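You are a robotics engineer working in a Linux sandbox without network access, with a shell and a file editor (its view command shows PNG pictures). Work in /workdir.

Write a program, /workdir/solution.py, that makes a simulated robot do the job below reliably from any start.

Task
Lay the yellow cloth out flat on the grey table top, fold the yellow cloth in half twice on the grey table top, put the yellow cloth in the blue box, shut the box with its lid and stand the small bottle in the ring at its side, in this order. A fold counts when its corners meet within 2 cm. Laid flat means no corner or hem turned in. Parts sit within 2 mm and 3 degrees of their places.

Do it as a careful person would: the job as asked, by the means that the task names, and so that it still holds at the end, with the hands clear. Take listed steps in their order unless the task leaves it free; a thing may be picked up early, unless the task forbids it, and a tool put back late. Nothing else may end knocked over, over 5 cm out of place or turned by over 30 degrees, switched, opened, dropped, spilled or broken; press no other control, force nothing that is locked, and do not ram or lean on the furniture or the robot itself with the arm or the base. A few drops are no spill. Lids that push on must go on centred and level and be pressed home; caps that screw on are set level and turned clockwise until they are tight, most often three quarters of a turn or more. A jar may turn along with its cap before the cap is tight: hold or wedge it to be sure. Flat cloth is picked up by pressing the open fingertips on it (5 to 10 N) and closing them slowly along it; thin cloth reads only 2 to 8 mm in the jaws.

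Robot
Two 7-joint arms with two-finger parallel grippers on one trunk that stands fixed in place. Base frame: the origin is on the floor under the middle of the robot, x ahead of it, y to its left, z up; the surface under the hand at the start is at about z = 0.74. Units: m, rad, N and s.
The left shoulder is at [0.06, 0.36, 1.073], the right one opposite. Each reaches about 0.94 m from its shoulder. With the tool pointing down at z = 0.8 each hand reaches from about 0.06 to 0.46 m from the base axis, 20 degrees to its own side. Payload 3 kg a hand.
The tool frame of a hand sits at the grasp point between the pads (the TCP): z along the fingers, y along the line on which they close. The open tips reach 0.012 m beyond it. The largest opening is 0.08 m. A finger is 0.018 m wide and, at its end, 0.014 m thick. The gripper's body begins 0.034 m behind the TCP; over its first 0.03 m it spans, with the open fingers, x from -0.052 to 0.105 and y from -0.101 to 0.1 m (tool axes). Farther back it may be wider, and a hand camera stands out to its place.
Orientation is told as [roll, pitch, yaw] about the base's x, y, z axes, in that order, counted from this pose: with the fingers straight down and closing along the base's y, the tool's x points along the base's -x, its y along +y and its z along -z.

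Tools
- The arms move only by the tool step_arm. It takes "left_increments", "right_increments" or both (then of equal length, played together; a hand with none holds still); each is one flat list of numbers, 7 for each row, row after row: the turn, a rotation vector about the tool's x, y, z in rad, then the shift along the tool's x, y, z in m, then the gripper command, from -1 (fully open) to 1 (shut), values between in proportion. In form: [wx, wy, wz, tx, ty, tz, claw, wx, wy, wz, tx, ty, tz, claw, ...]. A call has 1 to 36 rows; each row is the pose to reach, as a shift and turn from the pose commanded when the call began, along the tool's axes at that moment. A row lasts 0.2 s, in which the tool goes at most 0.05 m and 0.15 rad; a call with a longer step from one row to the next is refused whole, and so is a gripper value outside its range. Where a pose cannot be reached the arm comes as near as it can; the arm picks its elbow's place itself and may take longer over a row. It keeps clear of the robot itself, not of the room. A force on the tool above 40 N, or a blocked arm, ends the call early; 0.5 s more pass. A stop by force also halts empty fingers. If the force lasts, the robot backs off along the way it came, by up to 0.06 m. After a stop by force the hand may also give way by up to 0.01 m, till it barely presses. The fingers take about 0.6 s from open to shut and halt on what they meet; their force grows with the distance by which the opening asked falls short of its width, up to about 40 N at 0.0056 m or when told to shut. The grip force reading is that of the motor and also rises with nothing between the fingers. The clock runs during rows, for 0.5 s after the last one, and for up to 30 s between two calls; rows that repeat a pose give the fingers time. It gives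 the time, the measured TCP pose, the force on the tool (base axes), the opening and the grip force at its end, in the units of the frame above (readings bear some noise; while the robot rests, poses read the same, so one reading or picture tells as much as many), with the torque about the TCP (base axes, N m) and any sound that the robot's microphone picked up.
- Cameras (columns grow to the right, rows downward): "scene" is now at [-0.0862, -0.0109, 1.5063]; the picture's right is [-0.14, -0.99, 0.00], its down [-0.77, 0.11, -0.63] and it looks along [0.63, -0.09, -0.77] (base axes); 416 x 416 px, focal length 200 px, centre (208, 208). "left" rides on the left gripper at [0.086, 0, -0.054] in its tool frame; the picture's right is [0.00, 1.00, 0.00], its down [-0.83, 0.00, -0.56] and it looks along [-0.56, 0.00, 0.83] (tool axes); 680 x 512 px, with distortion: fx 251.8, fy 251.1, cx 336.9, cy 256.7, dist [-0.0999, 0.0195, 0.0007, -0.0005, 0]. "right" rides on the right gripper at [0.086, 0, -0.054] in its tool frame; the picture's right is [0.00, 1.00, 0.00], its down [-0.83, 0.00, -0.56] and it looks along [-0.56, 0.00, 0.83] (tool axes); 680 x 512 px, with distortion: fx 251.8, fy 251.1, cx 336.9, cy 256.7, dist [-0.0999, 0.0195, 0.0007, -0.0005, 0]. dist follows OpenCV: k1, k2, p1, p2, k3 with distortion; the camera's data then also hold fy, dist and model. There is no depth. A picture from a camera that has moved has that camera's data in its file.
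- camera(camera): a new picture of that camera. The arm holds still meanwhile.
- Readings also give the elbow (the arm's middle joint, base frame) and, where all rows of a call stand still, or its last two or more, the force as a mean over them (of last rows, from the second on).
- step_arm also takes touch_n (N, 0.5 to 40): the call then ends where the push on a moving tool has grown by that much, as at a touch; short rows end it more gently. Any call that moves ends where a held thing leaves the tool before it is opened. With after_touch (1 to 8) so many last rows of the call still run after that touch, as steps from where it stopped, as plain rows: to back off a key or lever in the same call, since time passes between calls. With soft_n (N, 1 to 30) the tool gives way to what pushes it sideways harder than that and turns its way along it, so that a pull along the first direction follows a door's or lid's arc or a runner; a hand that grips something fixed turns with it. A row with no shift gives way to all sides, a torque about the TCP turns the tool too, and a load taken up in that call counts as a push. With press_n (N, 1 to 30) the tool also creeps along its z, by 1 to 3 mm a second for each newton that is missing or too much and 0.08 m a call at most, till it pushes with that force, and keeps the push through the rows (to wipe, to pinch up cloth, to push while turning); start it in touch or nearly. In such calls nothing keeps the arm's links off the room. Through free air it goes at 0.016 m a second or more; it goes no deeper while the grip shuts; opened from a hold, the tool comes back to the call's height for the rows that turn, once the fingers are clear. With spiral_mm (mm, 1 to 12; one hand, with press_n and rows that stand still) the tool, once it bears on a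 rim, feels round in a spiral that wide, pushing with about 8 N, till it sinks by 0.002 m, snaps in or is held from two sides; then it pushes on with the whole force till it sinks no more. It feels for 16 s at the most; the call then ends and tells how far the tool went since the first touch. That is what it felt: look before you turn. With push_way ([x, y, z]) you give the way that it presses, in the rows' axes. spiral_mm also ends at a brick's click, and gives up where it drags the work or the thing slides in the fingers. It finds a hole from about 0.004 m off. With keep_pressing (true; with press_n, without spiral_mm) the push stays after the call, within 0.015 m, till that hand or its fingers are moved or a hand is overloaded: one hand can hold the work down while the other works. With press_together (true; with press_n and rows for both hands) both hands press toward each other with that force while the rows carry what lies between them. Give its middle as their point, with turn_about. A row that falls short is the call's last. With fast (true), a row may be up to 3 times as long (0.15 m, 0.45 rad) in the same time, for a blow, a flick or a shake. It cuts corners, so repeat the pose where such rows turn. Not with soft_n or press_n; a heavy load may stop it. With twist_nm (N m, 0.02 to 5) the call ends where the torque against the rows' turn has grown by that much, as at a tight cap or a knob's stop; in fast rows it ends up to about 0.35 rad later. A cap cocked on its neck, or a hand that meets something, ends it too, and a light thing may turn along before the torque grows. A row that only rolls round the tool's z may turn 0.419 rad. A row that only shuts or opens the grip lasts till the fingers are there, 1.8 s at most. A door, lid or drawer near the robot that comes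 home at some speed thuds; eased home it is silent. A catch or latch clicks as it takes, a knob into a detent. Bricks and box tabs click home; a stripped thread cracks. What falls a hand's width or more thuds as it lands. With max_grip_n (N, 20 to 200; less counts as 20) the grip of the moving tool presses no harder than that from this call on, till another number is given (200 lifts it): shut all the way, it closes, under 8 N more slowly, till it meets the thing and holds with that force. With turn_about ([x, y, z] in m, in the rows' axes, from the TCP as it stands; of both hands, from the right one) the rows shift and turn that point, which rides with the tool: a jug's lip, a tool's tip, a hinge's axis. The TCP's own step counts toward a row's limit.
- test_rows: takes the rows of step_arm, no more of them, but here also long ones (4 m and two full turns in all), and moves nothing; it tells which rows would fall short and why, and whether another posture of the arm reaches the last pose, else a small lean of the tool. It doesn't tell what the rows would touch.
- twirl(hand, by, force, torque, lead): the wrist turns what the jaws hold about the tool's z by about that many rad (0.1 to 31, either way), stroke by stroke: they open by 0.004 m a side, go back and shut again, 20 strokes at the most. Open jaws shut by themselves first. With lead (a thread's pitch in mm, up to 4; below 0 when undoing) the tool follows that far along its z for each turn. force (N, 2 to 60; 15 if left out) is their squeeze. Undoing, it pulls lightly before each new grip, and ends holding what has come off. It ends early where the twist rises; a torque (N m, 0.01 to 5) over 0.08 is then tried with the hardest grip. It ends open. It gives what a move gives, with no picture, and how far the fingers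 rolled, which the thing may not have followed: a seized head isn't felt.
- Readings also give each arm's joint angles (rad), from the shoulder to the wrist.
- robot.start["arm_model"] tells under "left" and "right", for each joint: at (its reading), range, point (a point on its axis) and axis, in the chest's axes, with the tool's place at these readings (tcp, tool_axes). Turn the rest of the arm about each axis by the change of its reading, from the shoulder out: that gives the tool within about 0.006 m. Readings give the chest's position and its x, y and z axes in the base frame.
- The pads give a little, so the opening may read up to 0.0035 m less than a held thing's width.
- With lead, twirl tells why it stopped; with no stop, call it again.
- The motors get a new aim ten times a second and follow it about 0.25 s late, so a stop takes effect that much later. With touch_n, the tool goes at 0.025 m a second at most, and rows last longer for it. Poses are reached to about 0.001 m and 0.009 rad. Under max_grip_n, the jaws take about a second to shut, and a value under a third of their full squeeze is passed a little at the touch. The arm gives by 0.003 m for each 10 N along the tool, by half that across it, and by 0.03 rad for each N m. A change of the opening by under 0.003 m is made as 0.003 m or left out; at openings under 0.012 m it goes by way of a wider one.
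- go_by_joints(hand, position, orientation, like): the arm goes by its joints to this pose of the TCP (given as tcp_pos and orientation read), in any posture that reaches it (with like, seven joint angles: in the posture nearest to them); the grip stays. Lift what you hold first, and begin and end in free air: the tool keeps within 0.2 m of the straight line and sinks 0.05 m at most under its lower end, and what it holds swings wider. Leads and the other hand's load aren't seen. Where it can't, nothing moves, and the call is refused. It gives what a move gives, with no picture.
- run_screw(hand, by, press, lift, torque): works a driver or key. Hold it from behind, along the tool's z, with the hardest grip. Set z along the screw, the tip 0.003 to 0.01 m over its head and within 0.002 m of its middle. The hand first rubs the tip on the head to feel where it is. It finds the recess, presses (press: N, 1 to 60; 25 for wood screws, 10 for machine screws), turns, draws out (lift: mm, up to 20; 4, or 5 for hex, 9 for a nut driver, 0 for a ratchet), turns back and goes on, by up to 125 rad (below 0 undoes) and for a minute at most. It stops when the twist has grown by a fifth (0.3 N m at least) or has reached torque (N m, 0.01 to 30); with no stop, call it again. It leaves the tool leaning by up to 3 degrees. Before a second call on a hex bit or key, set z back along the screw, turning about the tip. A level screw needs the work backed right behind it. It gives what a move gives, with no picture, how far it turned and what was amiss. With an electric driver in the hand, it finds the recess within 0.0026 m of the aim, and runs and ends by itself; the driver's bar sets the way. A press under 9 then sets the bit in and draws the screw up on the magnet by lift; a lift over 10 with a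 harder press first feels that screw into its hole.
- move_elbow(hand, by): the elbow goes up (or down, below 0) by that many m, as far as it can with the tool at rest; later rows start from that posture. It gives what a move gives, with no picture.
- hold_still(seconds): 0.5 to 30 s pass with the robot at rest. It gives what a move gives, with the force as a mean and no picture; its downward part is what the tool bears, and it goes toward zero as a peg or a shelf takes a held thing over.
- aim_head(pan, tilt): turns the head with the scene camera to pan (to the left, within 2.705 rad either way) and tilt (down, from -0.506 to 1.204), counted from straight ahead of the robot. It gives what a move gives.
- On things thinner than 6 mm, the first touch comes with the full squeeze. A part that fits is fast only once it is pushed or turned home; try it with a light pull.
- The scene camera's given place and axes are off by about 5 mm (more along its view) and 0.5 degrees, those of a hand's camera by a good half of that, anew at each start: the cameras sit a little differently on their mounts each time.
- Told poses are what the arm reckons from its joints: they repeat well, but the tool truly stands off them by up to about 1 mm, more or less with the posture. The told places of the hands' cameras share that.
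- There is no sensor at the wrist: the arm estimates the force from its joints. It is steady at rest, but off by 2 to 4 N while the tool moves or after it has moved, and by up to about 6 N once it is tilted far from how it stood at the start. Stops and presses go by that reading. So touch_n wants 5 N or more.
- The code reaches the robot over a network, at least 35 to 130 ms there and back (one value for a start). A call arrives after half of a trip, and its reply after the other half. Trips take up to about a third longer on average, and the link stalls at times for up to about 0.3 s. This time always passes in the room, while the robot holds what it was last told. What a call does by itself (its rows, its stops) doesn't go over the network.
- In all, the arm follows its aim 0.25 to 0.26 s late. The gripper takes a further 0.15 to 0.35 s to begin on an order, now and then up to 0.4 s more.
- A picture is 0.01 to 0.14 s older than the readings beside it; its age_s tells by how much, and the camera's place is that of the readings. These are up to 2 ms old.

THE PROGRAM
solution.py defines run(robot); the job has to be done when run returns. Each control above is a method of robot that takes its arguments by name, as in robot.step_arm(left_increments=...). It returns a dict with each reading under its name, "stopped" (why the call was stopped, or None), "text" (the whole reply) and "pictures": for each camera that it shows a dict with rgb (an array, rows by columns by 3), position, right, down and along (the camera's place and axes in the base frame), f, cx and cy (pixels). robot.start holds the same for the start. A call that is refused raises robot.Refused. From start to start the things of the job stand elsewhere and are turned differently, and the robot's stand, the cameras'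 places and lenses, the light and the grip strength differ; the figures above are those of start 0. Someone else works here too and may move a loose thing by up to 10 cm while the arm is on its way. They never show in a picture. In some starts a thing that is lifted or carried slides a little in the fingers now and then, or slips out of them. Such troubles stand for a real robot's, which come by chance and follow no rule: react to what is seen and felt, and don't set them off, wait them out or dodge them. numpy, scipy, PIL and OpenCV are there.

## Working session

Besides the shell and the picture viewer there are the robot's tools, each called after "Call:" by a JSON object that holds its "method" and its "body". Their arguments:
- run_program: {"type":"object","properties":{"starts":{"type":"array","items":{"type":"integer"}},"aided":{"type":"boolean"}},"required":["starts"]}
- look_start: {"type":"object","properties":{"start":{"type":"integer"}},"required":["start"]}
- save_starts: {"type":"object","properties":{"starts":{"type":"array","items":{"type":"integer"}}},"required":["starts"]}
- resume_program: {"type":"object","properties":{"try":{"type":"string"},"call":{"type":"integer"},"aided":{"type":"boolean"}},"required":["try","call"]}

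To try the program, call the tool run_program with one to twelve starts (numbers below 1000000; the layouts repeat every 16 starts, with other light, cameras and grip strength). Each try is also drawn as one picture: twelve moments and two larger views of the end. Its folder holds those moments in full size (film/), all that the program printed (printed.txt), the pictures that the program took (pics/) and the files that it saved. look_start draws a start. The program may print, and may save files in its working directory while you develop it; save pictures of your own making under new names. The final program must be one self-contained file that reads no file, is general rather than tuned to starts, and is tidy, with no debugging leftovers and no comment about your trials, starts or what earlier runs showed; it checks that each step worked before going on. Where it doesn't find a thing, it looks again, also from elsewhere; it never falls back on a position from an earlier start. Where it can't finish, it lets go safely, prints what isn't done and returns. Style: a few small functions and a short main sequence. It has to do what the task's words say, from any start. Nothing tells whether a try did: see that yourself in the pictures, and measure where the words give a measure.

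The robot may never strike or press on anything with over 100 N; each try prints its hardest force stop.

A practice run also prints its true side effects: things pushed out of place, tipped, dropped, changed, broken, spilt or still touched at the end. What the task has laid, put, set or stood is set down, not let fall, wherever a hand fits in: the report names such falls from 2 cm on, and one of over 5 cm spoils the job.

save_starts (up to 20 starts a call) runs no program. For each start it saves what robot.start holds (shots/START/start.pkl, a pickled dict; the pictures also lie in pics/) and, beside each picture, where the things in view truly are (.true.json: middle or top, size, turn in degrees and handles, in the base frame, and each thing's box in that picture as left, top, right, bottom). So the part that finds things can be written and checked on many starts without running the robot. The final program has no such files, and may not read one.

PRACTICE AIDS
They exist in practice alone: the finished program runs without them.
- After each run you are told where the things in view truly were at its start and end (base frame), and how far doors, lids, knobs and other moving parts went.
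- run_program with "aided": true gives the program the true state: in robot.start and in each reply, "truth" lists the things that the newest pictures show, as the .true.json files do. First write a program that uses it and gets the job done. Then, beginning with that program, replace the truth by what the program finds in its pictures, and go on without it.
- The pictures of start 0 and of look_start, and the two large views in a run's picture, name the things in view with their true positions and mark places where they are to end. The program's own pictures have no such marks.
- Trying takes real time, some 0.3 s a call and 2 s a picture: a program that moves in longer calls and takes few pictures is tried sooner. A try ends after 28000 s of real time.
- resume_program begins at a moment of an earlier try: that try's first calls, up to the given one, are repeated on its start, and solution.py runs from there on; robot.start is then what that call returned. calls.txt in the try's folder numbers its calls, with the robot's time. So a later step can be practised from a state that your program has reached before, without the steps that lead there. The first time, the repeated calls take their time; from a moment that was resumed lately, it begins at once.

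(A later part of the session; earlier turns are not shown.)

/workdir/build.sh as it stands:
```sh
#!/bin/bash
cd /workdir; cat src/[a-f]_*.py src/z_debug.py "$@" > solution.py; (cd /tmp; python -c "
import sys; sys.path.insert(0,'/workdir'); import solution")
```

```bash
cd /workdir && cat src/b_see.py src/c_find.py
```

```text
# ---------------------------------------------------------------- seeing

def project(pic, points):
    offset = points - pic["position"]
    depth = np.maximum(offset @ pic["along"], 1e-3)
    x, y = offset @ pic["right"] / depth, offset @ pic["down"] / depth
    k1, k2, p1, p2, k3 = pic.get("dist", np.zeros(5))
    r2 = x * x + y * y
    bulge = 1 + r2 * (k1 + r2 * (k2 + r2 * k3))
    u = pic["f"] * (x * bulge + 2 * p1 * x * y + p2 * (r2 + 2 * x * x)) + pic["cx"]
    v = pic.get("fy", pic["f"]) * (y * bulge + p1 * (r2 + 2 * y * y) + 2 * p2 * x * y) + pic["cy"]
    return np.where(r2 < 4, [u, v], -100).astype(np.float32)


def camera_axes(pic):
    return np.array([pic["right"], pic["down"], pic["along"]])


def remounted(pic, mount):
    """A picture whose camera is shifted and turned a little along its own axes."""
    frame = camera_axes(pic)
    right, down, along = Rotation.from_rotvec(mount[3:]).as_matrix().T @ frame
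    return {**pic, "position": pic["position"] + mount[:3] @ frame, "right": right, "down": down, "along": along}


def swung(pic, point, normal):
    """A picture whose camera is swung about a point so that a plane's normal is up, and the way back into space."""
    turn = Rotation.align_vectors([[0, 0, 1]], [normal])[0]
    pic = {**pic, **{key: turn.apply(pic[key]) for key in ("right", "down", "along")},
           "position": point + turn.apply(pic["position"] - point)}
    return pic, lambda xy: point + (xy - point[:2]) @ turn.as_matrix()[:2]


class Plan:
    """A picture redrawn as a map of the level plane at height z, with a mask for each colour."""

    def __init__(self, pic, z, centre=(0.61, -0.175), half=(0.39, 0.775), cell=0.002):
        self.pic, self.z, self.cell = pic, z, cell
        self.origin = np.asarray(centre[:2]) - half
        count = (2 * np.broadcast_to(half, 2) / cell).astype(int)
        self.xy = self.origin + cell * np.dstack(np.meshgrid(*map(np.arange, count)))
        u, v = project(pic, np.dstack([self.xy, np.full(count[::-1], z)]))
        self.rgb = cv2.remap(cv2.GaussianBlur(pic["rgb"], (0, 0), 0.7), u, v, cv2.INTER_LINEAR)
        hue, colour, light = cv2.split(cv2.cvtColor(self.rgb.astype(np.float32), cv2.COLOR_RGB2HSV))
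        self.seen = (u > 2) & (v > 2) & (u < pic["rgb"].shape[1] - 3) & (v < pic["rgb"].shape[0] - 3)
        self.above_fingers = self.seen & (v < pic["cy"] + 0.31 * pic["f"])
        vivid = self.seen & (colour > 0.42) & (light > 18)
        self.yellow = vivid & (hue > 34) & (hue < 75) & (colour > 0.5)
        self.orange = vivid & (hue > 10) & (hue < 34) & (colour > 0.55)
        self.red = vivid & ((hue < 9) | (hue > 335))
        self.blue = vivid & (hue > 200) & (hue < 245)

    def outlines(self, mask, holes=False):
        """The outlines of a mask's patches, or of the holes in them, the largest first."""
        found, family = cv2.findContours(mask.astype(np.uint8), cv2.RETR_CCOMP, cv2.CHAIN_APPROX_NONE)
        found = [c[:, 0] for i, c in enumerate(found) if (family[0, i, 3] >= 0) == holes and len(c) > 8]
        return sorted((self.origin + self.cell * c for c in found), key=area, reverse=True)

    def cells(self, xy):
        return np.round((np.asarray(xy)[..., :2] - self.origin) / self.cell).astype(np.int32)

    def at(self, mask, xy):
        column, row = np.moveaxis(np.clip(self.cells(xy), 0, np.array(mask.shape[::-1]) - 1), -1, 0)
        return mask[row, column]

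    def filled(self, *outlines):
        return cv2.fillPoly(np.zeros(self.seen.shape, np.uint8), [self.cells(o) for o in outlines], 1)

    def depth(self, mask):
        """How far each cell lies inside a mask."""
        return cv2.distanceTransform(np.pad(mask.astype(np.uint8), 1), cv2.DIST_L2, 5)[1:-1, 1:-1] * self.cell


def area(outline):
    return cv2.contourArea(outline.astype(np.float32))


def middle(outline):
    m = cv2.moments((outline - outline[0]).astype(np.float32) * 1000)
    return outline[0] + np.array([m["m10"], m["m01"]]) / max(m["m00"], 1e-6) / 1000


def see_cloth(plan):
    patches = plan.outlines(plan.yellow)
    return middle(patches[0]) if patches and area(patches[0]) > 0.003 else None


def see_laundry(plan):
    """The farthest point of the orange laundry in front of the robot."""
    patches = [patch for patch in plan.outlines(plan.orange & (abs(plan.xy[..., 1]) < 0.35)) if area(patch) > 0.01]
    return max(np.vstack(patches), key=lambda xy: xy[0]) if patches else None


def see_knob(plan):
    for hole in plan.outlines(plan.blue, holes=True):
        inside = plan.filled(hole) > 0
        width = min(cv2.minAreaRect(hole.astype(np.float32))[1])
        if 0.022 < width < 0.046 and area(hole) < 0.0024 and plan.yellow[inside].mean() < 0.2:
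            return middle(hole)
    return None


def see_cap(plan):
    for patch in plan.outlines(plan.red):
        around = norm(plan.xy - middle(patch)) < 0.025
        if 0.00015 < area(patch) < 0.0015 and plan.orange[around].mean() < 0.1:
            return middle(patch)
    return None


def see_box(plan):
    """The middle of the open box: the widest blue patch that has no knob."""
    depth = plan.depth(plan.filled(*plan.outlines(plan.blue | plan.yellow))) * (plan.depth(~plan.blue) < 0.1)
    knob = see_knob(plan)
    if knob is not None:
        depth[norm(plan.xy - knob) < 0.14] = 0
    for _ in range(4):
        spot = plan.xy.reshape(-1, 2)[depth.argmax()]
        around = norm(plan.xy - spot)
        if depth.max() > 0.06 and plan.blue[abs(around - 0.085) < 0.005].mean() > 0.4:
            return spot
        depth[around < 0.1] = 0
    return None


def blue_edge(pic, z, centre):
    """Points on the edge of the blue patch around a point, as rays along the camera's axes."""
    plan = Plan(pic, z, centre, 0.17, 0.0006)
    edge = np.vstack([o for o in plan.outlines(plan.blue) if area(o) > 0.002] or [np.zeros((0, 2))])[::3]
    edge = edge[plan.at(plan.depth(plan.seen), edge) > 0.002]
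    if len(edge) < 100:
        raise Failed("the blue edges are not in view")
    return edge, (np.c_[edge, np.full(len(edge), z)] - pic["position"]) @ camera_axes(pic).T


def fit_square(pics, guess, free):
    """Fit the box's rim or the lid's plate to the blue edges.

    The twelve numbers are the square's pose and the camera's mounting error; free lists those to fit
    besides x, y and yaw. A guess without a yaw counts as rough. Also gives the share of the edge that was seen.
    """
    edges, rays = zip(*(blue_edge(pic, guess[2], guess) for pic in pics))
    numbers = np.r_[guess, np.zeros(12 - len(guess))]
    stages = [(0.002, [0, 1, 3, *free]), (0.0006, [0, 1, 3, *free])]
    if len(guess) == 3:
        steps = np.vstack([edge[6:] - edge[:-6] for edge in edges])
        numbers[3] = np.angle(np.exp(4j * bearing(steps.T)).sum()) / 4
        stages.insert(0, (0.008, [0, 1, 3]))

    def misfit(values, which, scale):
        numbers[which] = values
        frame, hits = axes(numbers) @ DOWN, []
        for pic, ray in zip(pics, rays):
            pic = remounted(pic, numbers[6:])
            eye = (pic["position"] - numbers[:3]) @ frame
            ray = ray @ camera_axes(pic) @ frame
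            hits.append(eye[:2] - ray[:, :2] * eye[2] / ray[:, 2:])
        off = (abs(np.vstack(hits)).max(1) - BOX / 2) / scale
        return np.r_[scale * np.sign(off) * np.sqrt(np.log1p(off ** 2)), numbers[6:] * [0.3, 0.3, 0.3, 0.2, 0.2, 0.2]]

    for scale, which in stages:
        left_over = misfit(least_squares(misfit, numbers[which], args=(which, scale), x_scale=0.01).x, which, scale)
    return numbers[:6], numbers[6:], (abs(left_over) < 0.00085).sum() * 0.0018 / (4 * BOX * len(pics))


def fit_ring(pics, box):
    """The middle of the ring, on whichever side of the box it is."""
    plans = [Plan(pic, RING_RIM, box, 0.17, 0.0005) for pic in pics]
    probes = RING_PLACE + 0.013 * unit(np.linspace(-1.5, 1, 9)).T
    yaw = max(box[3] + np.arange(4) * PI / 2, key=lambda a: sum(p.at(p.blue, box[:2] + spun(probes, a)).sum() for p in plans))
    guess, arc = box[:2] + spun(RING_PLACE, yaw), []
    for plan in plans:
        edge = plan.outlines(plan.blue)[0] - guess
        away = guess - plan.pic["position"][:2]
        arc += list(edge[(abs(norm(edge) - RING_RADIUS) < 0.005) & (edge @ away > 0) & (edge @ unit(yaw) > -0.003)])
    if len(arc) < 60:
        raise Failed("the ring is not in view")

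    def misfit(shift):
        return np.r_[norm(np.array(arc) - shift) - RING_RADIUS, shift]
    return guess + least_squares(misfit, [0, 0], loss="cauchy", f_scale=0.001, x_scale=0.01).x


# ---------------------------------------------------------------- finding things

STATIONS = [("right", 0.57, -0.55), ("right", 0.62, -0.15), ("right", 0.45, -0.68), ("right", 0.68, -0.68),
            ("right", 0.48, -0.3), ("left", 0.5, 0.3), ("left", 0.62, 0.08)]


def search(rig, name, see, z, stations=STATIONS):
    """Look over the table from one place after another until a thing is seen."""
    for hand, *xy in stations:
        rig.travel({hand: aim(hand, xy, 1.12, 0, 0.08, lean=0.25, toward=PI)})
        spot = see(Plan(rig.picture(hand), z))
        if spot is not None:
            return spot
    raise Failed(f"the {name} is nowhere to be seen")


def look_closely(rig, see, point, half=0.15):
    """The right camera's place, and where it sees a thing on the plane that faces it through a point."""
    pic = rig.picture("right")
    facing, into_space = swung(pic, point, pic["position"] - point)
    spot = see(Plan(facing, point[2], point, half, 0.0006))
    if spot is None:
        raise Failed("the thing is no longer where it was seen")
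    return pic["position"], into_space(spot)


def locate(rig, see, point, grip_at):
    """A thing's place in space, from two views on either side above the pose that would grip it."""
    total, weighted, rays = np.zeros((3, 3)), np.zeros(3), []
    for shift in (-0.05, 0.05):
        pose = grip_at(point + [0, 0, 0.12])
        pose[:3] += shift * axes(pose)[:, 1]
        rig.travel({"right": pose})
        eye, point = look_closely(rig, see, point)
        across = np.eye(3) - np.outer(point - eye, point - eye) / norm(point - eye) ** 2
        total, weighted, rays = total + across, weighted + across @ eye, rays + [(eye, across)]
    point = np.linalg.solve(total, weighted)
    if max(norm(across @ (point - eye)) for eye, across in rays) > 0.003 or not TABLE < point[2] < 0.88:
        raise Failed("two views of the thing disagree")
    return point


def find(rig, name, see, z, grip_at):
    return locate(rig, see, np.r_[search(rig, name, see, z), z], grip_at)


def measure_box(rig, xy, z):
    """The box's pose and its ring's middle from three views, which also calibrate the right camera."""
    for _ in range(2):
        pics, start = [], bearing(outward("right", xy))
        for turn, height in ((2.2, 0.19), (0.8, 0.14), (-0.6, 0.19)):
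            rig.travel({"right": aim("right", xy, z + height, start + turn, 0.08)})
            pics.append(rig.picture("right"))
        box, mount, share = fit_square(pics, np.r_[xy[:2], z], range(6, 12))
        log("box", box, mount, share)
        if share > 0.6 and norm(box[:2] - xy[:2]) < 0.03 and abs(mount[:3]).max() < 0.012:
            rig.mount = rig.mount + mount
            return box, fit_ring([remounted(pic, mount) for pic in pics], box)
        xy = box[:2]
    raise Failed("the box's outline is unclear")


def find_box(rig):
    return measure_box(rig, search(rig, "box", see_box, BOX_RIM), BOX_RIM)[0]


def survey(rig, known):
    """Find where the free part of the table begins, where the box stands and where the cloth lies."""
    rig.call("aim_head", pan=0, tilt=0.75)
    rig.park(*SIDE)
    known["near"] = search(rig, "laundry", see_laundry, 0.775, STATIONS[::-1])[0]
    known["box"] = find_box(rig)
    known.update(cloth=search(rig, "cloth", see_cloth, TABLE), folds=0, dragged=False)
    log("near", known["near"])
    return True
```

```bash
cd /workdir && cat src/d_cloth.py
```

```text
# ---------------------------------------------------------------- the cloth

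class Cloth:
    """The cloth's outline as seen from above."""

    def __init__(self, plan):
        self.plan, self.outline = plan, plan.outlines(plan.yellow)[0]
        self.depth = plan.depth(plan.filled(self.outline))
        self.room = plan.depth(~cv2.morphologyEx((plan.blue | plan.orange).astype(np.uint8), cv2.MORPH_OPEN, np.ones((7, 7))).astype(bool))
        hull = cv2.convexHull(self.outline.astype(np.float32))
        self.tips = cv2.approxPolyDP(hull, 0.006, True)[:, 0].astype(float)
        self.frame = cv2.boxPoints(cv2.minAreaRect(hull)).astype(float)
        self.centre = self.frame.mean(0)

    def corner(self, way):
        return self.outline[np.argmax(self.outline @ way)]

    def sides(self):
        """The two sides of the enclosing rectangle as vectors: the one ahead and the one to the left."""
        sides = self.frame - np.roll(self.frame, 1, 0)
        return np.array([max(sides, key=lambda side: side[axis] / norm(side)) for axis in (0, 1)])

    def creases(self, margin):
        """The area of sharp changes of shade more than a margin inside the outline."""
        shade = np.log(cv2.GaussianBlur(self.plan.rgb[..., :2].sum(2, dtype=np.float32), (0, 0), 2) + 9)
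        return np.sum((norm(np.dstack(np.gradient(shade))) > 0.018) & (self.depth > margin)) * self.plan.cell ** 2

    def measures(self, ahead, across, under, over, blunt):
        """Whether it is a rectangle of these sides, give or take, whose corners are all there."""
        excess = norm(self.sides()) - [ahead, across]
        gaps = norm(self.outline[:, None] - self.frame).min(0)
        log("measures", norm(self.sides()), gaps, round(area(self.outline), 4), round(self.creases(0.01) * 1e6), round(self.creases(0.018) * 1e6))
        return excess.min() > -under and excess.max() < over and gaps.max() < blunt and self.creases(blunt) < 0.00015

    def walled_in(self):
        return self.plan.blue[abs(norm(self.plan.xy - self.centre) - 0.09) < 0.01].mean() > 0.3

    def point(self, tip):
        """The angle that the cloth fills at a tip, and the way the tip points."""
        around = norm(self.plan.xy - tip) < 0.04
        inside = self.plan.xy[around & (self.depth > 0)]
        return 2 * PI * len(inside) / around.sum(), bearing(tip - inside.mean(0))

    def spot(self, tip, closing, inset):
        """The place nearest to a tip at which both fingertips stand on the cloth."""
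        xy = self.plan.xy[self.depth > inset + 0.008]
        xy = xy[np.min([self.plan.at(self.depth, xy + s * GAP / 2 * unit(closing)) for s in (-1, 1)], 0) > inset]
        if not len(xy):
            raise Failed("the cloth offers no place to pinch")
        return xy[norm(xy - tip).argmin()]


def hand_for(xy):
    return "left" if xy[1] > 0.1 else "right"


def view_cloth(rig, xy, z=TABLE + 0.004):
    """Look down on the cloth, starting where it is expected."""
    for _ in range(4):
        hand = hand_for(xy)
        out = outward(hand, xy - [0.06, 0])
        rig.travel({hand: aim(hand, xy - [0.06, 0] + out * (np.clip(norm(out), 0.47, 0.76) / norm(out) - 1), 1.05, 0, 0.08, lean=0)})
        plan = Plan(rig.picture(hand), z, xy, 0.34, 0.001)
        seen = see_cloth(plan)
        if seen is not None and norm(seen - xy) < 0.1:
            return Cloth(plan)
        xy = search(rig, "cloth", see_cloth, z) if seen is None else seen
    raise Failed("the cloth cannot be seen well")


def pinch(rig, poses, gap=GAP, layers=1):
    """Press the open fingertips on the cloth and close them along it. Returns how many layers each hand holds."""
    rig.travel({h: np.r_[p[:2], 0.82, p[3:6], gap] for h, p in poses.items()})
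    rig.move({h: [np.r_[p[:2], 0.757 + 0.003 * layers, p[3:6]]] for h, p in poses.items()}, step=0.004, touch_n=10)
    rig.jaws(poses, gap, hold=6, press_n=9)
    try:
        rig.jaws(poses, 0, rows=3, hold=1, press_n=9, max_grip_n=40)
    except Slipped:
        rig.jaws(poses, 0, hold=2, press_n=9)
    rig.move({h: [raised(rig.pose(h), 0.015)] for h in poses}, step=0.015)
    if not all(map(rig.holds, poses)):
        raise Failed("the pinch caught no cloth")
    return max(round(rig.width(h) / LAYER) for h in poses)


def unpinch(rig, hands, gap=0.045):
    rig.jaws(hands, gap, hold=2)
    rig.move({h: [raised(rig.pose(h), 0.06)] for h in hands}, step=0.03)


def hanging_length(rig, camera, top):
    """How much cloth hangs below the fingertips."""
    pic = rig.picture(camera)
    facing, into_space = swung(pic, top, (pic["position"] - top) * [1, 1, 0])
    plan = Plan(facing, top[2], top, 0.42, 0.003)
    plan.yellow &= norm((into_space(plan.xy) - top)[..., :2]) < 0.22
    if see_cloth(plan) is None:
        raise Failed("no cloth hangs from the fingers")
    return np.clip(top[2] - 0.015 - into_space(plan.outlines(plan.yellow)[0])[:, 2].min(), 0.1, 0.36)


def drape(length):
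    """How far on and how high the held end goes while hanging cloth is laid down without sliding."""
    laid = length * np.array([0.05, 0.15, 0.3, 0.48, 0.65, 0.83, 1])
    bend = 0.45 * laid
    height = np.hypot(bend, length - laid) - bend
    return np.c_[np.r_[0, laid + bend * np.arccosh(1 + height / bend)], TABLE + 0.02 + np.r_[length - 0.005, height]]


def best_tip(cloth):
    """The hand and pose that pinch the tip most like a free corner, with a little chance in the choice."""
    def merit(tip):
        room = cloth.plan.at(cloth.room, tip)
        return -abs(cloth.point(tip)[0] - 1.3) + DICE.normal(0, 0.15) - 40 * max(0, 0.04 - room) - 10 * max(0, lean(tip))
    def lean(xy):
        return lean_needed(hand_for(xy), xy, TABLE + 0.016)
    tip = max(cloth.tips, key=merit)
    hand, way = hand_for(tip), cloth.point(tip)[1]
    upright, ahead = -0.25 < lean(tip) <= 0, bearing(outward(hand, tip))
    yaw = ahead + wrap(way - PI / 2 - ahead, PI) if upright else ahead
    xy = cloth.spot(tip, yaw + PI / 2, DICE.uniform(0.01, 0.016))
    return hand, aim(hand, xy, TABLE + 0.016, yaw, lean=0 if upright else lean(xy)), way


def drag_out(rig, cloth, near):
    """Hang the cloth from one tip and draw it out across the free part of the table."""
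    hand, pose, way = best_tip(cloth)
    other, side, x = OTHER[hand], SIDE[hand], near + 0.1
    rig.travel({other: aim(other, [0.62, -0.38 * side], 1.0, side * PI / 2, 0.08, lean=0.95, toward=side * PI / 2)})
    layers = pinch(rig, {hand: pose})
    yaw = 0 if side * np.sin(way - pose[3]) < 0 else -side * PI
    rig.go(hand, aim(hand, pose, 0.95, pose[3]), aim(hand, pose + [0.05, 0, 0, 0, 0, 0], 1.15, pose[3]),
           aim(hand, [x, 0.3 * side], 1.22, yaw), hold=3)
    length = hanging_length(rig, other, rig.pose(hand)[:3])
    log("DRAG", hand, layers, round(length, 3), pose, way)
    path = drape(length) - [length, 0]
    path = np.vstack([path[0] + [-0.09, 0.025], path[:-1] - [0.04, 0], [0, 0.775]])
    rig.go(hand, *(aim(hand, [x, -side * (0.1 + on)], z, yaw) for on, z in path), step=0.025)
    unpinch(rig, [hand])


def best_edge(cloth, near):
    """The flaw of the stretch most like a whole side, the poses that pinch its ends, and whether the cloth lies beyond."""
    def usable(hand, pose):
        fingers = pose[:2] + np.outer([-1, 1], unit(pose[3] + PI / 2)) * (GAP / 2 + 0.007)
        return norm(outward(hand, pose)) < 0.785 and pose[0] > near and cloth.plan.at(cloth.room, fingers).min() > 0.013
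    found = [(np.inf, None, False)]
    for left in cloth.tips:
        for right in cloth.tips:
            along = bearing(left - right)
            if abs(along - PI / 2) > 0.9 or not 0.2 < norm(left - right) < 0.305:
                continue
            poses = {h: aim(h, cloth.spot(tip, along + PI / 2, 0.009), TABLE, along - PI * (h == "left"), lean=0)
                     for h, tip in (("left", left), ("right", right))}
            if norm(poses["left"][:2] - poses["right"][:2]) > 0.17 and all(usable(*item) for item in poses.items()):
                beyond = np.mean((cloth.plan.xy[cloth.depth > 0] - right) @ unit(along - PI / 2) > 0)
                flaw = abs(norm(left - right) - CLOTH) / 0.03 + min(beyond, 1 - beyond) / 0.06
                flaw += sum(max(0, abs(cloth.point(tip)[0] - PI / 2) - 0.15) for tip in (left, right)) / 0.6
                found.append((flaw + DICE.uniform(0, 0.3), poses, beyond > 0.5))
    return min(found, key=lambda edge: edge[0])


def carry_spread(rig, places, wider=0.0, **options):
    """Move both hands side by side through places given as x, z and perhaps a forward lean."""
    span = norm((rig.pose("left") - rig.pose("right"))[:2]) + wider
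    return rig.move({h: [aim(h, [x, SIDE[h] * span / 2], z, -SIDE[h] * PI / 2, None, *lean, toward=0)
                         for x, z, *lean in places] for h in SIDE}, **options)


def hang_spread(rig, poses, near):
    """Lift the cloth by two pinches and stretch it between the hands. Returns how many layers they hold."""
    layers = pinch(rig, poses)
    carry_spread(rig, [(near + 0.08, 0.87), (near + 0.08, 1.1)], step=0.03)
    taut = carry_spread(rig, [(near + 0.08, 1.1)], wider=0.05, step=0.004, touch_n=6)
    carry_spread(rig, [(near + 0.08, 1.1)], wider=-0.006, hold=2)
    log("SPREAD", layers, taut, round(norm(poses["left"][:2] - poses["right"][:2]), 3), round(norm((rig.pose("left") - rig.pose("right"))[:2]), 3))
    return layers


def lay_away(rig, near):
    """Lay the hanging cloth down away from the robot, which leaves its lower end in front."""
    path = drape(hanging_length(rig, "scene", np.array([near + 0.08, 0, 1.1])))
    carry_spread(rig, [(near + 0.01, path[0, 1] + 0.02)], hold=2)
    carry_spread(rig, [(near + min(0.045 + on, 0.24), max(z, 0.78)) for on, z in path], step=0.025)
    unpinch(rig, SIDE)


def lay_flat(rig, near):
    """Lay the cloth that hangs by a whole side toward the robot and smooth out the pinched ridges."""
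    far, path = near + ROOM - 0.08, drape(0.232)
    carry_spread(rig, [(far + 0.015, path[0, 1] + 0.03, 0.8)], hold=3)
    carry_spread(rig, [(far - on, z, max(0, 0.75 - 5.5 * on)) for on, z in path], step=0.025)
    rig.jaws(SIDE, 0, hold=2, press_n=5)
    rig.move({h: [np.r_[rig.pose(h) - [0.013, 0, 0, 0, 0, 0], GAP]] for h in SIDE}, step=0.003, hold=2, press_n=5)
    rig.move({h: [raised(rig.pose(h), 0.06)] for h in SIDE}, step=0.03)


def unfold(rig, cloth, near, dragged):
    """One move toward a flat cloth. Returns whether the move was a drag."""
    flaw, poses, beyond = best_edge(cloth, near)
    fairly_open = area(cloth.outline) > 0.6 * CLOTH ** 2
    log("EDGE", round(flaw, 2), beyond, fairly_open)
    if flaw > 4.5 or not (fairly_open or dragged):
        drag_out(rig, cloth, near)
        return True
    if hang_spread(rig, poses, near) == 1 and flaw < 1.2 and fairly_open and beyond:
        lay_flat(rig, near)
    else:
        lay_away(rig, near)
    return False


def fold(rig, cloth, way, holds, layers):
    """Fold along a way. Each hand holds the edge some distance inward of a corner and takes it to the corner ahead."""
    def poses(corners, *places):
        return {h: [aim(h, corners[h] + holds[h] + on * way, z, in_range(h, corners[h], bearing(holds[h]))) for on, z in places]
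                for h in holds}
    outer = {h: -hold / norm(hold) for h, hold in holds.items()}
    start = {h: cloth.corner(outer[h] - way) for h in holds}
    gap, inset, end, z = {1: (0.029, 0.019, -0.052, 0.772), 2: (0.035, 0.026, -0.053, 0.779)}[layers]
    if pinch(rig, {h: path[0] for h, path in poses(start, (inset, TABLE + 0.016)).items()}, gap, layers) < layers:
        raise Failed("the pinch did not take all layers of the edge")
    rig.move(poses(start, (inset, 0.81), (inset - 0.04, 0.862), (inset + 0.025, 0.85)), step=0.022)
    goal = {h: Cloth(Plan(rig.picture(h), TABLE + 0.004 * layers, start[h] + 0.14 * way, 0.2, 0.001)).corner(outer[h] + way)
            for h in holds}
    log("FOLD", start, goal)
    if max(norm(goal[h] - start[h] - 0.16 * way) for h in holds) > 0.07:
        raise Failed("the far corners are not where they should be")
    rig.move(poses(goal, (end - 0.015, 0.812), (end, z)), step=0.02)
    rig.jaws(holds, 0.045, hold=2)
    rig.move(poses(goal, (end + 0.04, z + 0.002), (end + 0.04, z + 0.05)), step=0.02)


def lift_folded(rig, cloth):
    """Pinch the middle of the folded cloth along its last fold, so that it springs back flat when let go."""
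    pose = aim("right", cloth.centre, TABLE + 0.025, bearing(cloth.sides()[1]))
    return pinch(rig, {"right": pose}, 0.07, layers=4)


def carry_folded(rig, xy, yaw):
    here = rig.pose("right")
    way = (here, here[3]), ([0.64, -0.38], (here[3] + yaw) / 2), (xy, yaw)
    rig.go("right", *(aim("right", at, 0.9, turn) for at, turn in way), step=0.035, hold=1)


def set_folded(rig):
    here = rig.pose("right")
    rig.go("right", np.r_[here[:2], 0.83, here[3:]])
    rig.go("right", np.r_[here[:2], 0.775, here[3:]], step=0.005, touch_n=8)
    unpinch(rig, ["right"], 0.07)


def into_box(rig, cloth, box):
    if lift_folded(rig, cloth) < 4:
        set_folded(rig)
        raise Failed("the pinch did not take all layers")
    carry_folded(rig, box, wrap(box[3], PI / 2))
    seen, _, share = fit_square([rig.picture("right")], box, [])
    log("hover", seen - box, share)
    if share < 0.2 or norm(seen[:2] - box[:2]) > 0.006:
        carry_folded(rig, cloth.centre, bearing(cloth.sides()[1]))
    set_folded(rig)


def out_of_box(rig, cloth, near):
    lift_folded(rig, cloth)
    carry_folded(rig, [near + 0.1, -0.1], 0)
    set_folded(rig)


def box_cloth(rig, known):
    """Look at the cloth and make the move that its shape calls for. Returns whether it lies twice folded in the box."""
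    folds, near = known["folds"], known["near"]
    cloth = view_cloth(rig, known["cloth"], TABLE + (0.004, 0.01, 0.018)[folds])
    log("ROUND", folds, rig.state["clock"])
    known["cloth"], (ahead, left) = cloth.centre, cloth.sides() / norm(cloth.sides())[:, None]
    twice = folds == 2 and cloth.measures(CLOTH / 2, CLOTH / 2, 0.01, 0.025, 0.03)
    if abs(spun(cloth.centre - known["box"][:2], -known["box"][3])).max() < BOX / 2 and cloth.walled_in():
        if twice:
            return True
        known["folds"] = 0
        out_of_box(rig, cloth, near)
    elif twice:
        known["box"] = find_box(rig)
        into_box(rig, cloth, known["box"])
    elif folds and cloth.measures(CLOTH / 2, CLOTH, 0, 0.022, 0.018):
        known["folds"] = 2
        fold(rig, cloth, left, {"right": -0.055 * ahead}, 2)
    elif cloth.measures(CLOTH, CLOTH, 0.002, 0.016, 0.013):
        known["folds"] = 1
        fold(rig, cloth, ahead, {h: -0.014 * SIDE[h] * left for h in SIDE}, 1)
    else:
        known["folds"] = 0
        known["dragged"] = unfold(rig, cloth, near, known["dragged"])
    known["cloth"] = np.mean([rig.pose(h)[:2] for h in SIDE if rig.pose(h)[2] < 0.9], 0)
    return False
```

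```bash
cd /workdir && cat src/e_rigid.py src/f_main.py src/z_debug.py; cat dev/sum.sh; ls dev
```

```text
# ---------------------------------------------------------------- the lid and the bottle

def pick_up(rig, see, point, pose, size):
    """Close the right hand on a located thing, making sure on the way down that it is still there."""
    rig.travel({"right": raised(pose, 0.05)})
    for height in (0.05, 0):
        touched = height == 0 and rig.go("right", pose, step=0.005, touch_n=8)
        if touched or norm(look_closely(rig, see, point, 0.06)[1] - point) > 0.008:
            raise Failed("the thing has moved")
    rig.jaws(["right"], 0, max_grip_n=40)
    if abs(rig.width("right") - size) > 0.005:
        release(rig)
        raise Failed("the grip missed")
    return rig.pose("right")


def lower(rig, pose, above):
    """Lower the load from above a pose until it touches; returns how far above the pose it stayed."""
    rig.go("right", raised(pose, above), step=0.03)
    rig.go("right", raised(pose, -0.012), step=0.002, touch_n=5)
    return rig.pose("right")[2] - pose[2]


def fit_in(rig, home, above, play):
    """Lower the load into its seat, feeling round for it if it lands on the rim."""
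    if lower(rig, home, above) > play:
        rig.jaws(["right"], 0, hold=2, press_n=7, spiral_mm=5)
    log("high", rig.pose("right")[2] - home[2])
    if rig.pose("right")[2] - home[2] > play:
        raise Failed("it did not go home")


def release(rig):
    rig.jaws(["right"], 0.055, rows=3, hold=2)
    here = rig.pose("right")
    rig.go("right", np.r_[here[:3] - 0.07 * axes(here)[:, 2], here[3:]], step=0.025)


def set_down(rig, pose, height=0.11):
    here = rig.pose("right")
    rig.go("right", raised(here, max(0, pose[2] + height - here[2])), raised(pose, height))
    lower(rig, pose, 0.03)
    release(rig)


def place(rig, grip, how, *where):
    """Put a gripped thing in its place and let go; if that fails, set it back where it was taken."""
    try:
        how(rig, grip, *where)
    except Failed:
        if rig.holds("right"):
            set_down(rig, grip)
        raise
    release(rig)


def knob_grip(point):
    """Far out the tool must lean; it then has its camera on the high side."""
    lean = lean_needed("right", point, point[2])
    yaw = bearing(outward("right", point)) + (PI if lean_needed("right", point, TABLE) > 0 else 0.5)
    return aim("right", point, point[2] + 0.001, yaw, 0.06, lean)


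def moved_along(pose, held, goal):
    """The tool's pose that takes a held thing from one pose to another."""
    turn = axes(goal) @ axes(held).T
    return pose_of(goal[:3] + turn @ (pose[:3] - held[:3]), turn @ axes(pose), pose[3] + goal[3] - held[3])


def lid_in_hand(rig, guess):
    lid, _, share = fit_square([rig.picture("right")], guess, [2, 4, 5])
    log("lid", lid, share)
    if share < 0.35:
        raise Failed("the lid's outline is unclear")
    return lid


def seat_lid(rig, grip, box):
    """Carry the gripped lid level to the box, see how it sits in the hand, and lower it in."""
    lid = lid_in_hand(rig, np.r_[grip[:2], LID_ON_TABLE])
    turn = bearing(outward("right", box)) + 0.5 - grip[3]
    yaw = lid[3] + turn + wrap(box[3] - lid[3] - turn, PI / 2)
    via = np.array([0.55, max(lid[1], box[1], -0.68)])
    way = [np.r_[lid[:2] + (via - lid[:2]) * min(1, 2 * t), 0.87, lid[3] + (yaw - lid[3]) * t, 0, 0] for t in np.linspace(0, 1, 5)]
    way += [np.r_[box[:2], z, yaw, 0, 0] for z in (0.87, LID_ON_BOX + 0.025)]
    rig.go("right", *(moved_along(grip, lid, goal) for goal in way), hold=1)
    pose = rig.pose("right")
    fit_in(rig, moved_along(pose, lid_in_hand(rig, moved_along(lid, grip, pose)), raised(way[-1], -0.025)), 0.01, 0.002)


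def shut_box(rig, known):
    """One attempt to shut the box. A lid that lies askew on it is first taken back to the table."""
    knob = find(rig, "lid", see_knob, KNOB_Z, knob_grip)
    log("knob", knob)
    if knob[2] > KNOB_Z + 0.008 and "lid" in known:
        pick_up(rig, see_knob, knob, knob_grip(knob), KNOB)
        set_down(rig, knob_grip(known["lid"]))
        return False
    known["lid"], known["box"] = knob, find_box(rig)
    place(rig, pick_up(rig, see_knob, knob, knob_grip(knob), KNOB), seat_lid, known["box"])
    home = np.r_[known["box"][:2], KNOB_Z + LID_ON_BOX - LID_ON_TABLE]
    off = locate(rig, see_knob, home, knob_grip) - home
    log("knob off", off)
    return norm(off[:2]) < 0.008 and abs(off[2]) < 0.004


def bottle_grip(point, by_wall=False):
    """The camera is on the open side; by the wall on the right, the hand also leans away from it."""
    pose = aim("right", point, point[2] - 0.015, -PI / 2, 0.06, max(0, lean_needed("right", point, point[2])))
    pose[4] -= 0.12 * (by_wall or point[1] < -0.78)
    return pose


def right_bottle(rig, cap):
    """Take the fallen bottle by its body, turn it cap up and stand it on the free part of the table."""
    rig.travel({"right": bottle_grip(cap + [0, 0.02, 0.18])})
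    plan = Plan(rig.picture("right"), cap[2], cap, 0.09, 0.001)
    body = np.dstack(np.meshgrid(np.linspace(0.02, 0.07, 20), np.linspace(-0.013, 0.013, 14)))
    foot = max(np.linspace(-PI, PI, 180), key=lambda way: plan.at(plan.rgb.min(2), cap[:2] + spun(body, way)).mean())
    pose = aim("right", cap[:2] + 0.027 * unit(foot), cap[2] + 0.002, in_range("right", cap, foot), 0.05, 0.4, foot)
    log("lying", foot, pose)
    grip = pick_up(rig, see_cap, cap, pose, BOTTLE)
    rig.go("right", raised(grip, 0.9 - grip[2]), aim("right", [0.66, -0.4], 0.9, PI, lean=0.3))
    set_down(rig, aim("right", [0.73, -0.38], CAP_Z - 0.027, PI, lean=PI / 2 - 0.4), 0.06)


def insert_bottle(rig, grip, cap, ring):
    along = axes(grip)[:2, 1]
    foot = cap[:2] + along * ((grip[:2] - cap[:2]) @ along)
    home = np.r_[grip[:3] + np.r_[ring - foot, CAP_IN_RING - cap[2]], grip[3:]]
    rig.go("right", raised(grip, home[2] + 0.08 - grip[2]), raised(home, 0.08), raised(home, 0.05), step=0.03)
    fit_in(rig, home, 0.04, 0.01)


def stand_bottle(rig, known):
    """One attempt to stand the bottle in the ring. Returns whether it was already seen to stand there."""
    cap = find(rig, "bottle", see_cap, CAP_Z, bottle_grip)
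    lid = search(rig, "lid", see_knob, KNOB_Z + LID_ON_BOX - LID_ON_TABLE)
    box, ring = measure_box(rig, lid, LID_ON_BOX)
    log("cap", cap, ring, box)
    if norm(cap[:2] - ring) < 0.006 and abs(cap[2] - CAP_IN_RING) < 0.005:
        return True
    floor = LID_ON_BOX if abs(spun(cap[:2] - box[:2], -box[3])).max() < BOX / 2 else TABLE
    if cap[2] < floor + 0.045:
        right_bottle(rig, cap)
    else:
        place(rig, pick_up(rig, see_cap, cap, bottle_grip(cap, ring[1] < -0.78), BOTTLE), insert_bottle, cap, ring)
    return False


# ---------------------------------------------------------------- the job

def let_go(rig):
    """Lower whatever is held until it touches, open the hands and take them clear."""
    try:
        for hand in SIDE:
            if rig.holds(hand):
                rig.go(hand, raised(rig.pose(hand), 0.775 - rig.pose(hand)[2]), step=0.005, touch_n=6)
        shut = [hand for hand in SIDE if rig.gap[hand] == 0]
        if shut:
            unpinch(rig, shut, 0.055)
        rig.park(*SIDE)
    except Failed as why:
        print("While letting go:", why)


def persist(rig, attempt, known, tries):
    """Repeat an attempt until it reports its step as done."""
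    for _ in range(tries):
        try:
            if attempt(rig, known):
                return True
        except Failed as why:
            print(f"{attempt.__name__}: {why}")
            let_go(rig)
    return False


def run(robot):
    rig, known = Rig(robot), {}
    steps = [("survey the table", survey, 4),
             ("lay the cloth flat, fold it twice and put it in the box", box_cloth, 40),
             ("shut the box", shut_box, 8),
             ("stand the bottle in the ring", stand_bottle, 10)]
    while steps and persist(rig, steps[0][1], known, steps[0][2]):
        steps.pop(0)
    let_go(rig)
    print("Not done: " + "; ".join(name for name, *_ in steps) if steps else "All done.")


# ---- DEBUG
import pickle, builtins, sys, time
LOG = open("log.txt", "w")
def log(*a):
    builtins.print(*a, file=LOG, flush=True)
np.set_printoptions(precision=4, suppress=True, linewidth=220)
def _caller():
    f = sys._getframe(2); names = []
    while f and len(names) < 4:
        n = f.f_code.co_name
        if n not in ("move", "go", "play", "jaws", "_play", "_say", "travel", "<lambda>", "<listcomp>", "<dictcomp>", "picture", "_picture") : names.append(n)
        if n == "run": break
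        f = f.f_back
    return names
_init0, _play0 = Rig.__init__, Rig.play
def _init(self, robot):
    _init0(self, robot); self.n = 0; self.truth = robot.start.get("truth"); self.calls = 0
def _thing(self, name):
    tr = self.truth
    if not tr: return None
    tr = tr["things"] if isinstance(tr, dict) else tr
    return next((t for t in tr if t["name"] == name), None)
def _play(self, paths, **kw):
    try:
        return _play0(self, paths, **kw)
    finally:
        _say(self, paths)
def _say(self, paths):
    s = self.state; r = s["stopped"]
    out = []
    for h, w in paths.items():
        err = norm(self.pose(h)[:3] - w[-1][:3])
        out.append(f"{h[0].upper()} {self.pose(h).round(3)} F={s[h+'_contact_force']} w={s[h+'_grip_width']} gf={s[h+'_grip_force']:.0f} E={np.round(s[h+'_elbow'],2)} q={np.round(s[h+'_joint angles'],1)}" + (f" SHORT {err:.3f}" if err > 0.012 and not r else ""))
    snd = [l for l in s["text"].split("\n") if "sound" in l.lower() or "heard" in l.lower()]
    log("t=%.1f" % s["clock"], _caller()[0], *out, "STOP " + r[:90] if r else "", *snd)
def _picture(self, camera, tag=None):
    r = self.robot.camera(camera=camera)
    pic = r["pictures"][camera]
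    pic = {**pic, **{key: np.array(pic[key], float) for key in ("position", "right", "down", "along")}}
    self.n += 1
    if camera == "right": pic = remounted(pic, self.mount)
    tag = tag or "-".join(_caller()[:2][::-1])
    self.truth = r.get("truth")
    pickle.dump(dict(pic=pic, truth=self.truth, pose={h: self.pose(h) for h in SIDE}, mount=self.mount, state={k: v for k, v in self.state.items() if k not in ("pictures", "arm_model")}), open(f"s{self.n:03d}_{camera}_{tag}.pkl", "wb"))
    t = self.thing("yellow cloth")
    log("  shot", self.n, camera, tag, *([t["own_corners"], t["lies_open"]] if t else []))
    return pic
Rig.__init__, Rig.play, Rig.picture, Rig.thing = _init, _play, _picture, _thing

def print(*a):
    log("PRINT", *a); builtins.print(*a)

def variant():
    L = open("/tmp/queue").read().split("\n"); open("/tmp/queue", "w").write("\n".join(L[1:])); log("VARIANT", L[0]); return L[0]
#!/bin/bash
r=$1; shift
for s in "$@"; do echo "== $s"; grep -E "^(${K:-near|DRAG|SPREAD|PRINT|FOLD})" /workdir/runs/${r}_start$s/log.txt | sed -E "s/array//g; s/ +/ /g; s/\[ /[/g; s/'//g" | cut -c1-${W:-100}; done
colstat.py
e10.py
e11.py
e12.py
e13.py
e14.py
e15.py
e16.py
e17.py
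e8.py
e9.py
kin.py
lg.sh
lib.py
mont.py
old
pinches.py
pinchpics.py
show.py
side.py
sum.sh
t1.py
t2.py
t3.py
t4.py
t5.py
t6.py
views.py
vis.py
```

```bash
cd /workdir && ./build.sh && python -m pyflakes solution.py 2>&1 | head; cat dev/views.py dev/side.py dev/show.py dev/lib.py
```

```text
python3.13: No module named pyflakes
from vis import *
import sys
# views.py cols run start...   : the top views of the cloth with the true corners
cols=int(sys.argv[1]); ims=[]
for s in sys.argv[3:]:
    fs=sorted(glob.glob(f'../runs/{sys.argv[2]}_start{s}/s*view_cloth*.pkl')); row=[]
    for f in fs[:2*cols]:
        d=load(f); t=truth(d,'yellow cloth'); res=0.0024*8/cols if cols<8 else 0.0024
        res=0.46/(1530//cols)
        if t: c=t['centre']
        else:
            p=d['pose']['right']; c=[p[0]+.06,p[1]]
        box=(c[0]-.19,c[0]+.19,c[1]-.23,c[1]+.23)
        im=ortho(d['pic'],0.746,*box,res).copy(); im=cv2.convertScaleAbs(im,alpha=min(2.0,110/np.median(im)))
        for k,q in enumerate(t['own_corners'] if t else []):
            p=(int((box[3]-q[1])/res),int((box[1]-q[0])/res)); cv2.circle(im,p,2,(255,0,0),1); cv2.putText(im,str(k),(p[0]+3,p[1]),0,.3,(255,0,0))
        cv2.putText(im,s+' '+f.split('/')[3][:4]+(' %.2f'%t['lies_open'] if t else ''),(2,10),0,.4,(0,255,0)); row.append(im)
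    ims+=row+[np.zeros((9,9,3),np.uint8)]*(-len(row)%cols)
sheet(ims,cols)
from vis import *
import sys
# side.py run... : crops of the side shots, then the top view
ims=[];n=0
for r in sys.argv[1:]:
    r=glob.glob(f'../runs/{r}_start*')[0]; row=[]
    for f in sorted(glob.glob(r+'/s*side.pkl')):
        im=load(f)['pic']['rgb'][30:480,60:620];im=cv2.resize(im,(300,241),interpolation=cv2.INTER_AREA); row.append(im)
    for f in sorted(glob.glob(r+'/s*view_cloth.pkl'))[-1:]:
        d=load(f); t=truth(d,'yellow cloth'); c=t['centre']; res=0.0012
        box=(c[0]-.15,c[0]+.15,c[1]-.18,c[1]+.18); im=ortho(d['pic'],0.748,*box,res).copy()
        for k,q in enumerate(t['own_corners']):
            p=(int((box[3]-q[1])/res),int((box[1]-q[0])/res)); cv2.circle(im,p,2,(255,0,0),1); cv2.putText(im,str(k),(p[0]+3,p[1]),0,.3,(255,0,0))
        row.append(im); print(r,t['own_corners'],[l for l in open(r+'/log.txt') if l.startswith('VARIANT')])
    row=[cv2.convertScaleAbs(i,alpha=min(2.0,110/np.median(i))) for i in row]
    cv2.putText(row[0],r[8:],(2,12),0,.42,(0,255,0)); ims.append(row); n=max(n,len(row))
sheet([i for row in ims for i in row+[np.zeros((9,9,3),np.uint8)]*(n-len(row))],n)
from vis import *
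import sys
# show.py cols width files...
cols,w=int(sys.argv[1]),int(sys.argv[2]); ims=[]
for f in sys.argv[3:]:
    d=load(f); im=d['pic']['rgb']; im=cv2.resize(im,(w,int(w*im.shape[0]/im.shape[1])),interpolation=cv2.INTER_AREA)
    im=cv2.convertScaleAbs(im,alpha=min(2.0,110/np.median(im)))
    cv2.putText(im,'/'.join(f.split('/')[-2:])[:-4],(2,12),0,.42,(0,255,0)); ims.append(im)
sheet(ims,cols)
import sys, os
log = print
exec("".join(open('/workdir/src/' + f).read() for f in ('a_core.py', 'b_see.py', 'c_find.py', 'd_cloth.py')))
from vis import load, truth, sheet
import glob, time
np.set_printoptions(precision=3, suppress=True, linewidth=200)
```

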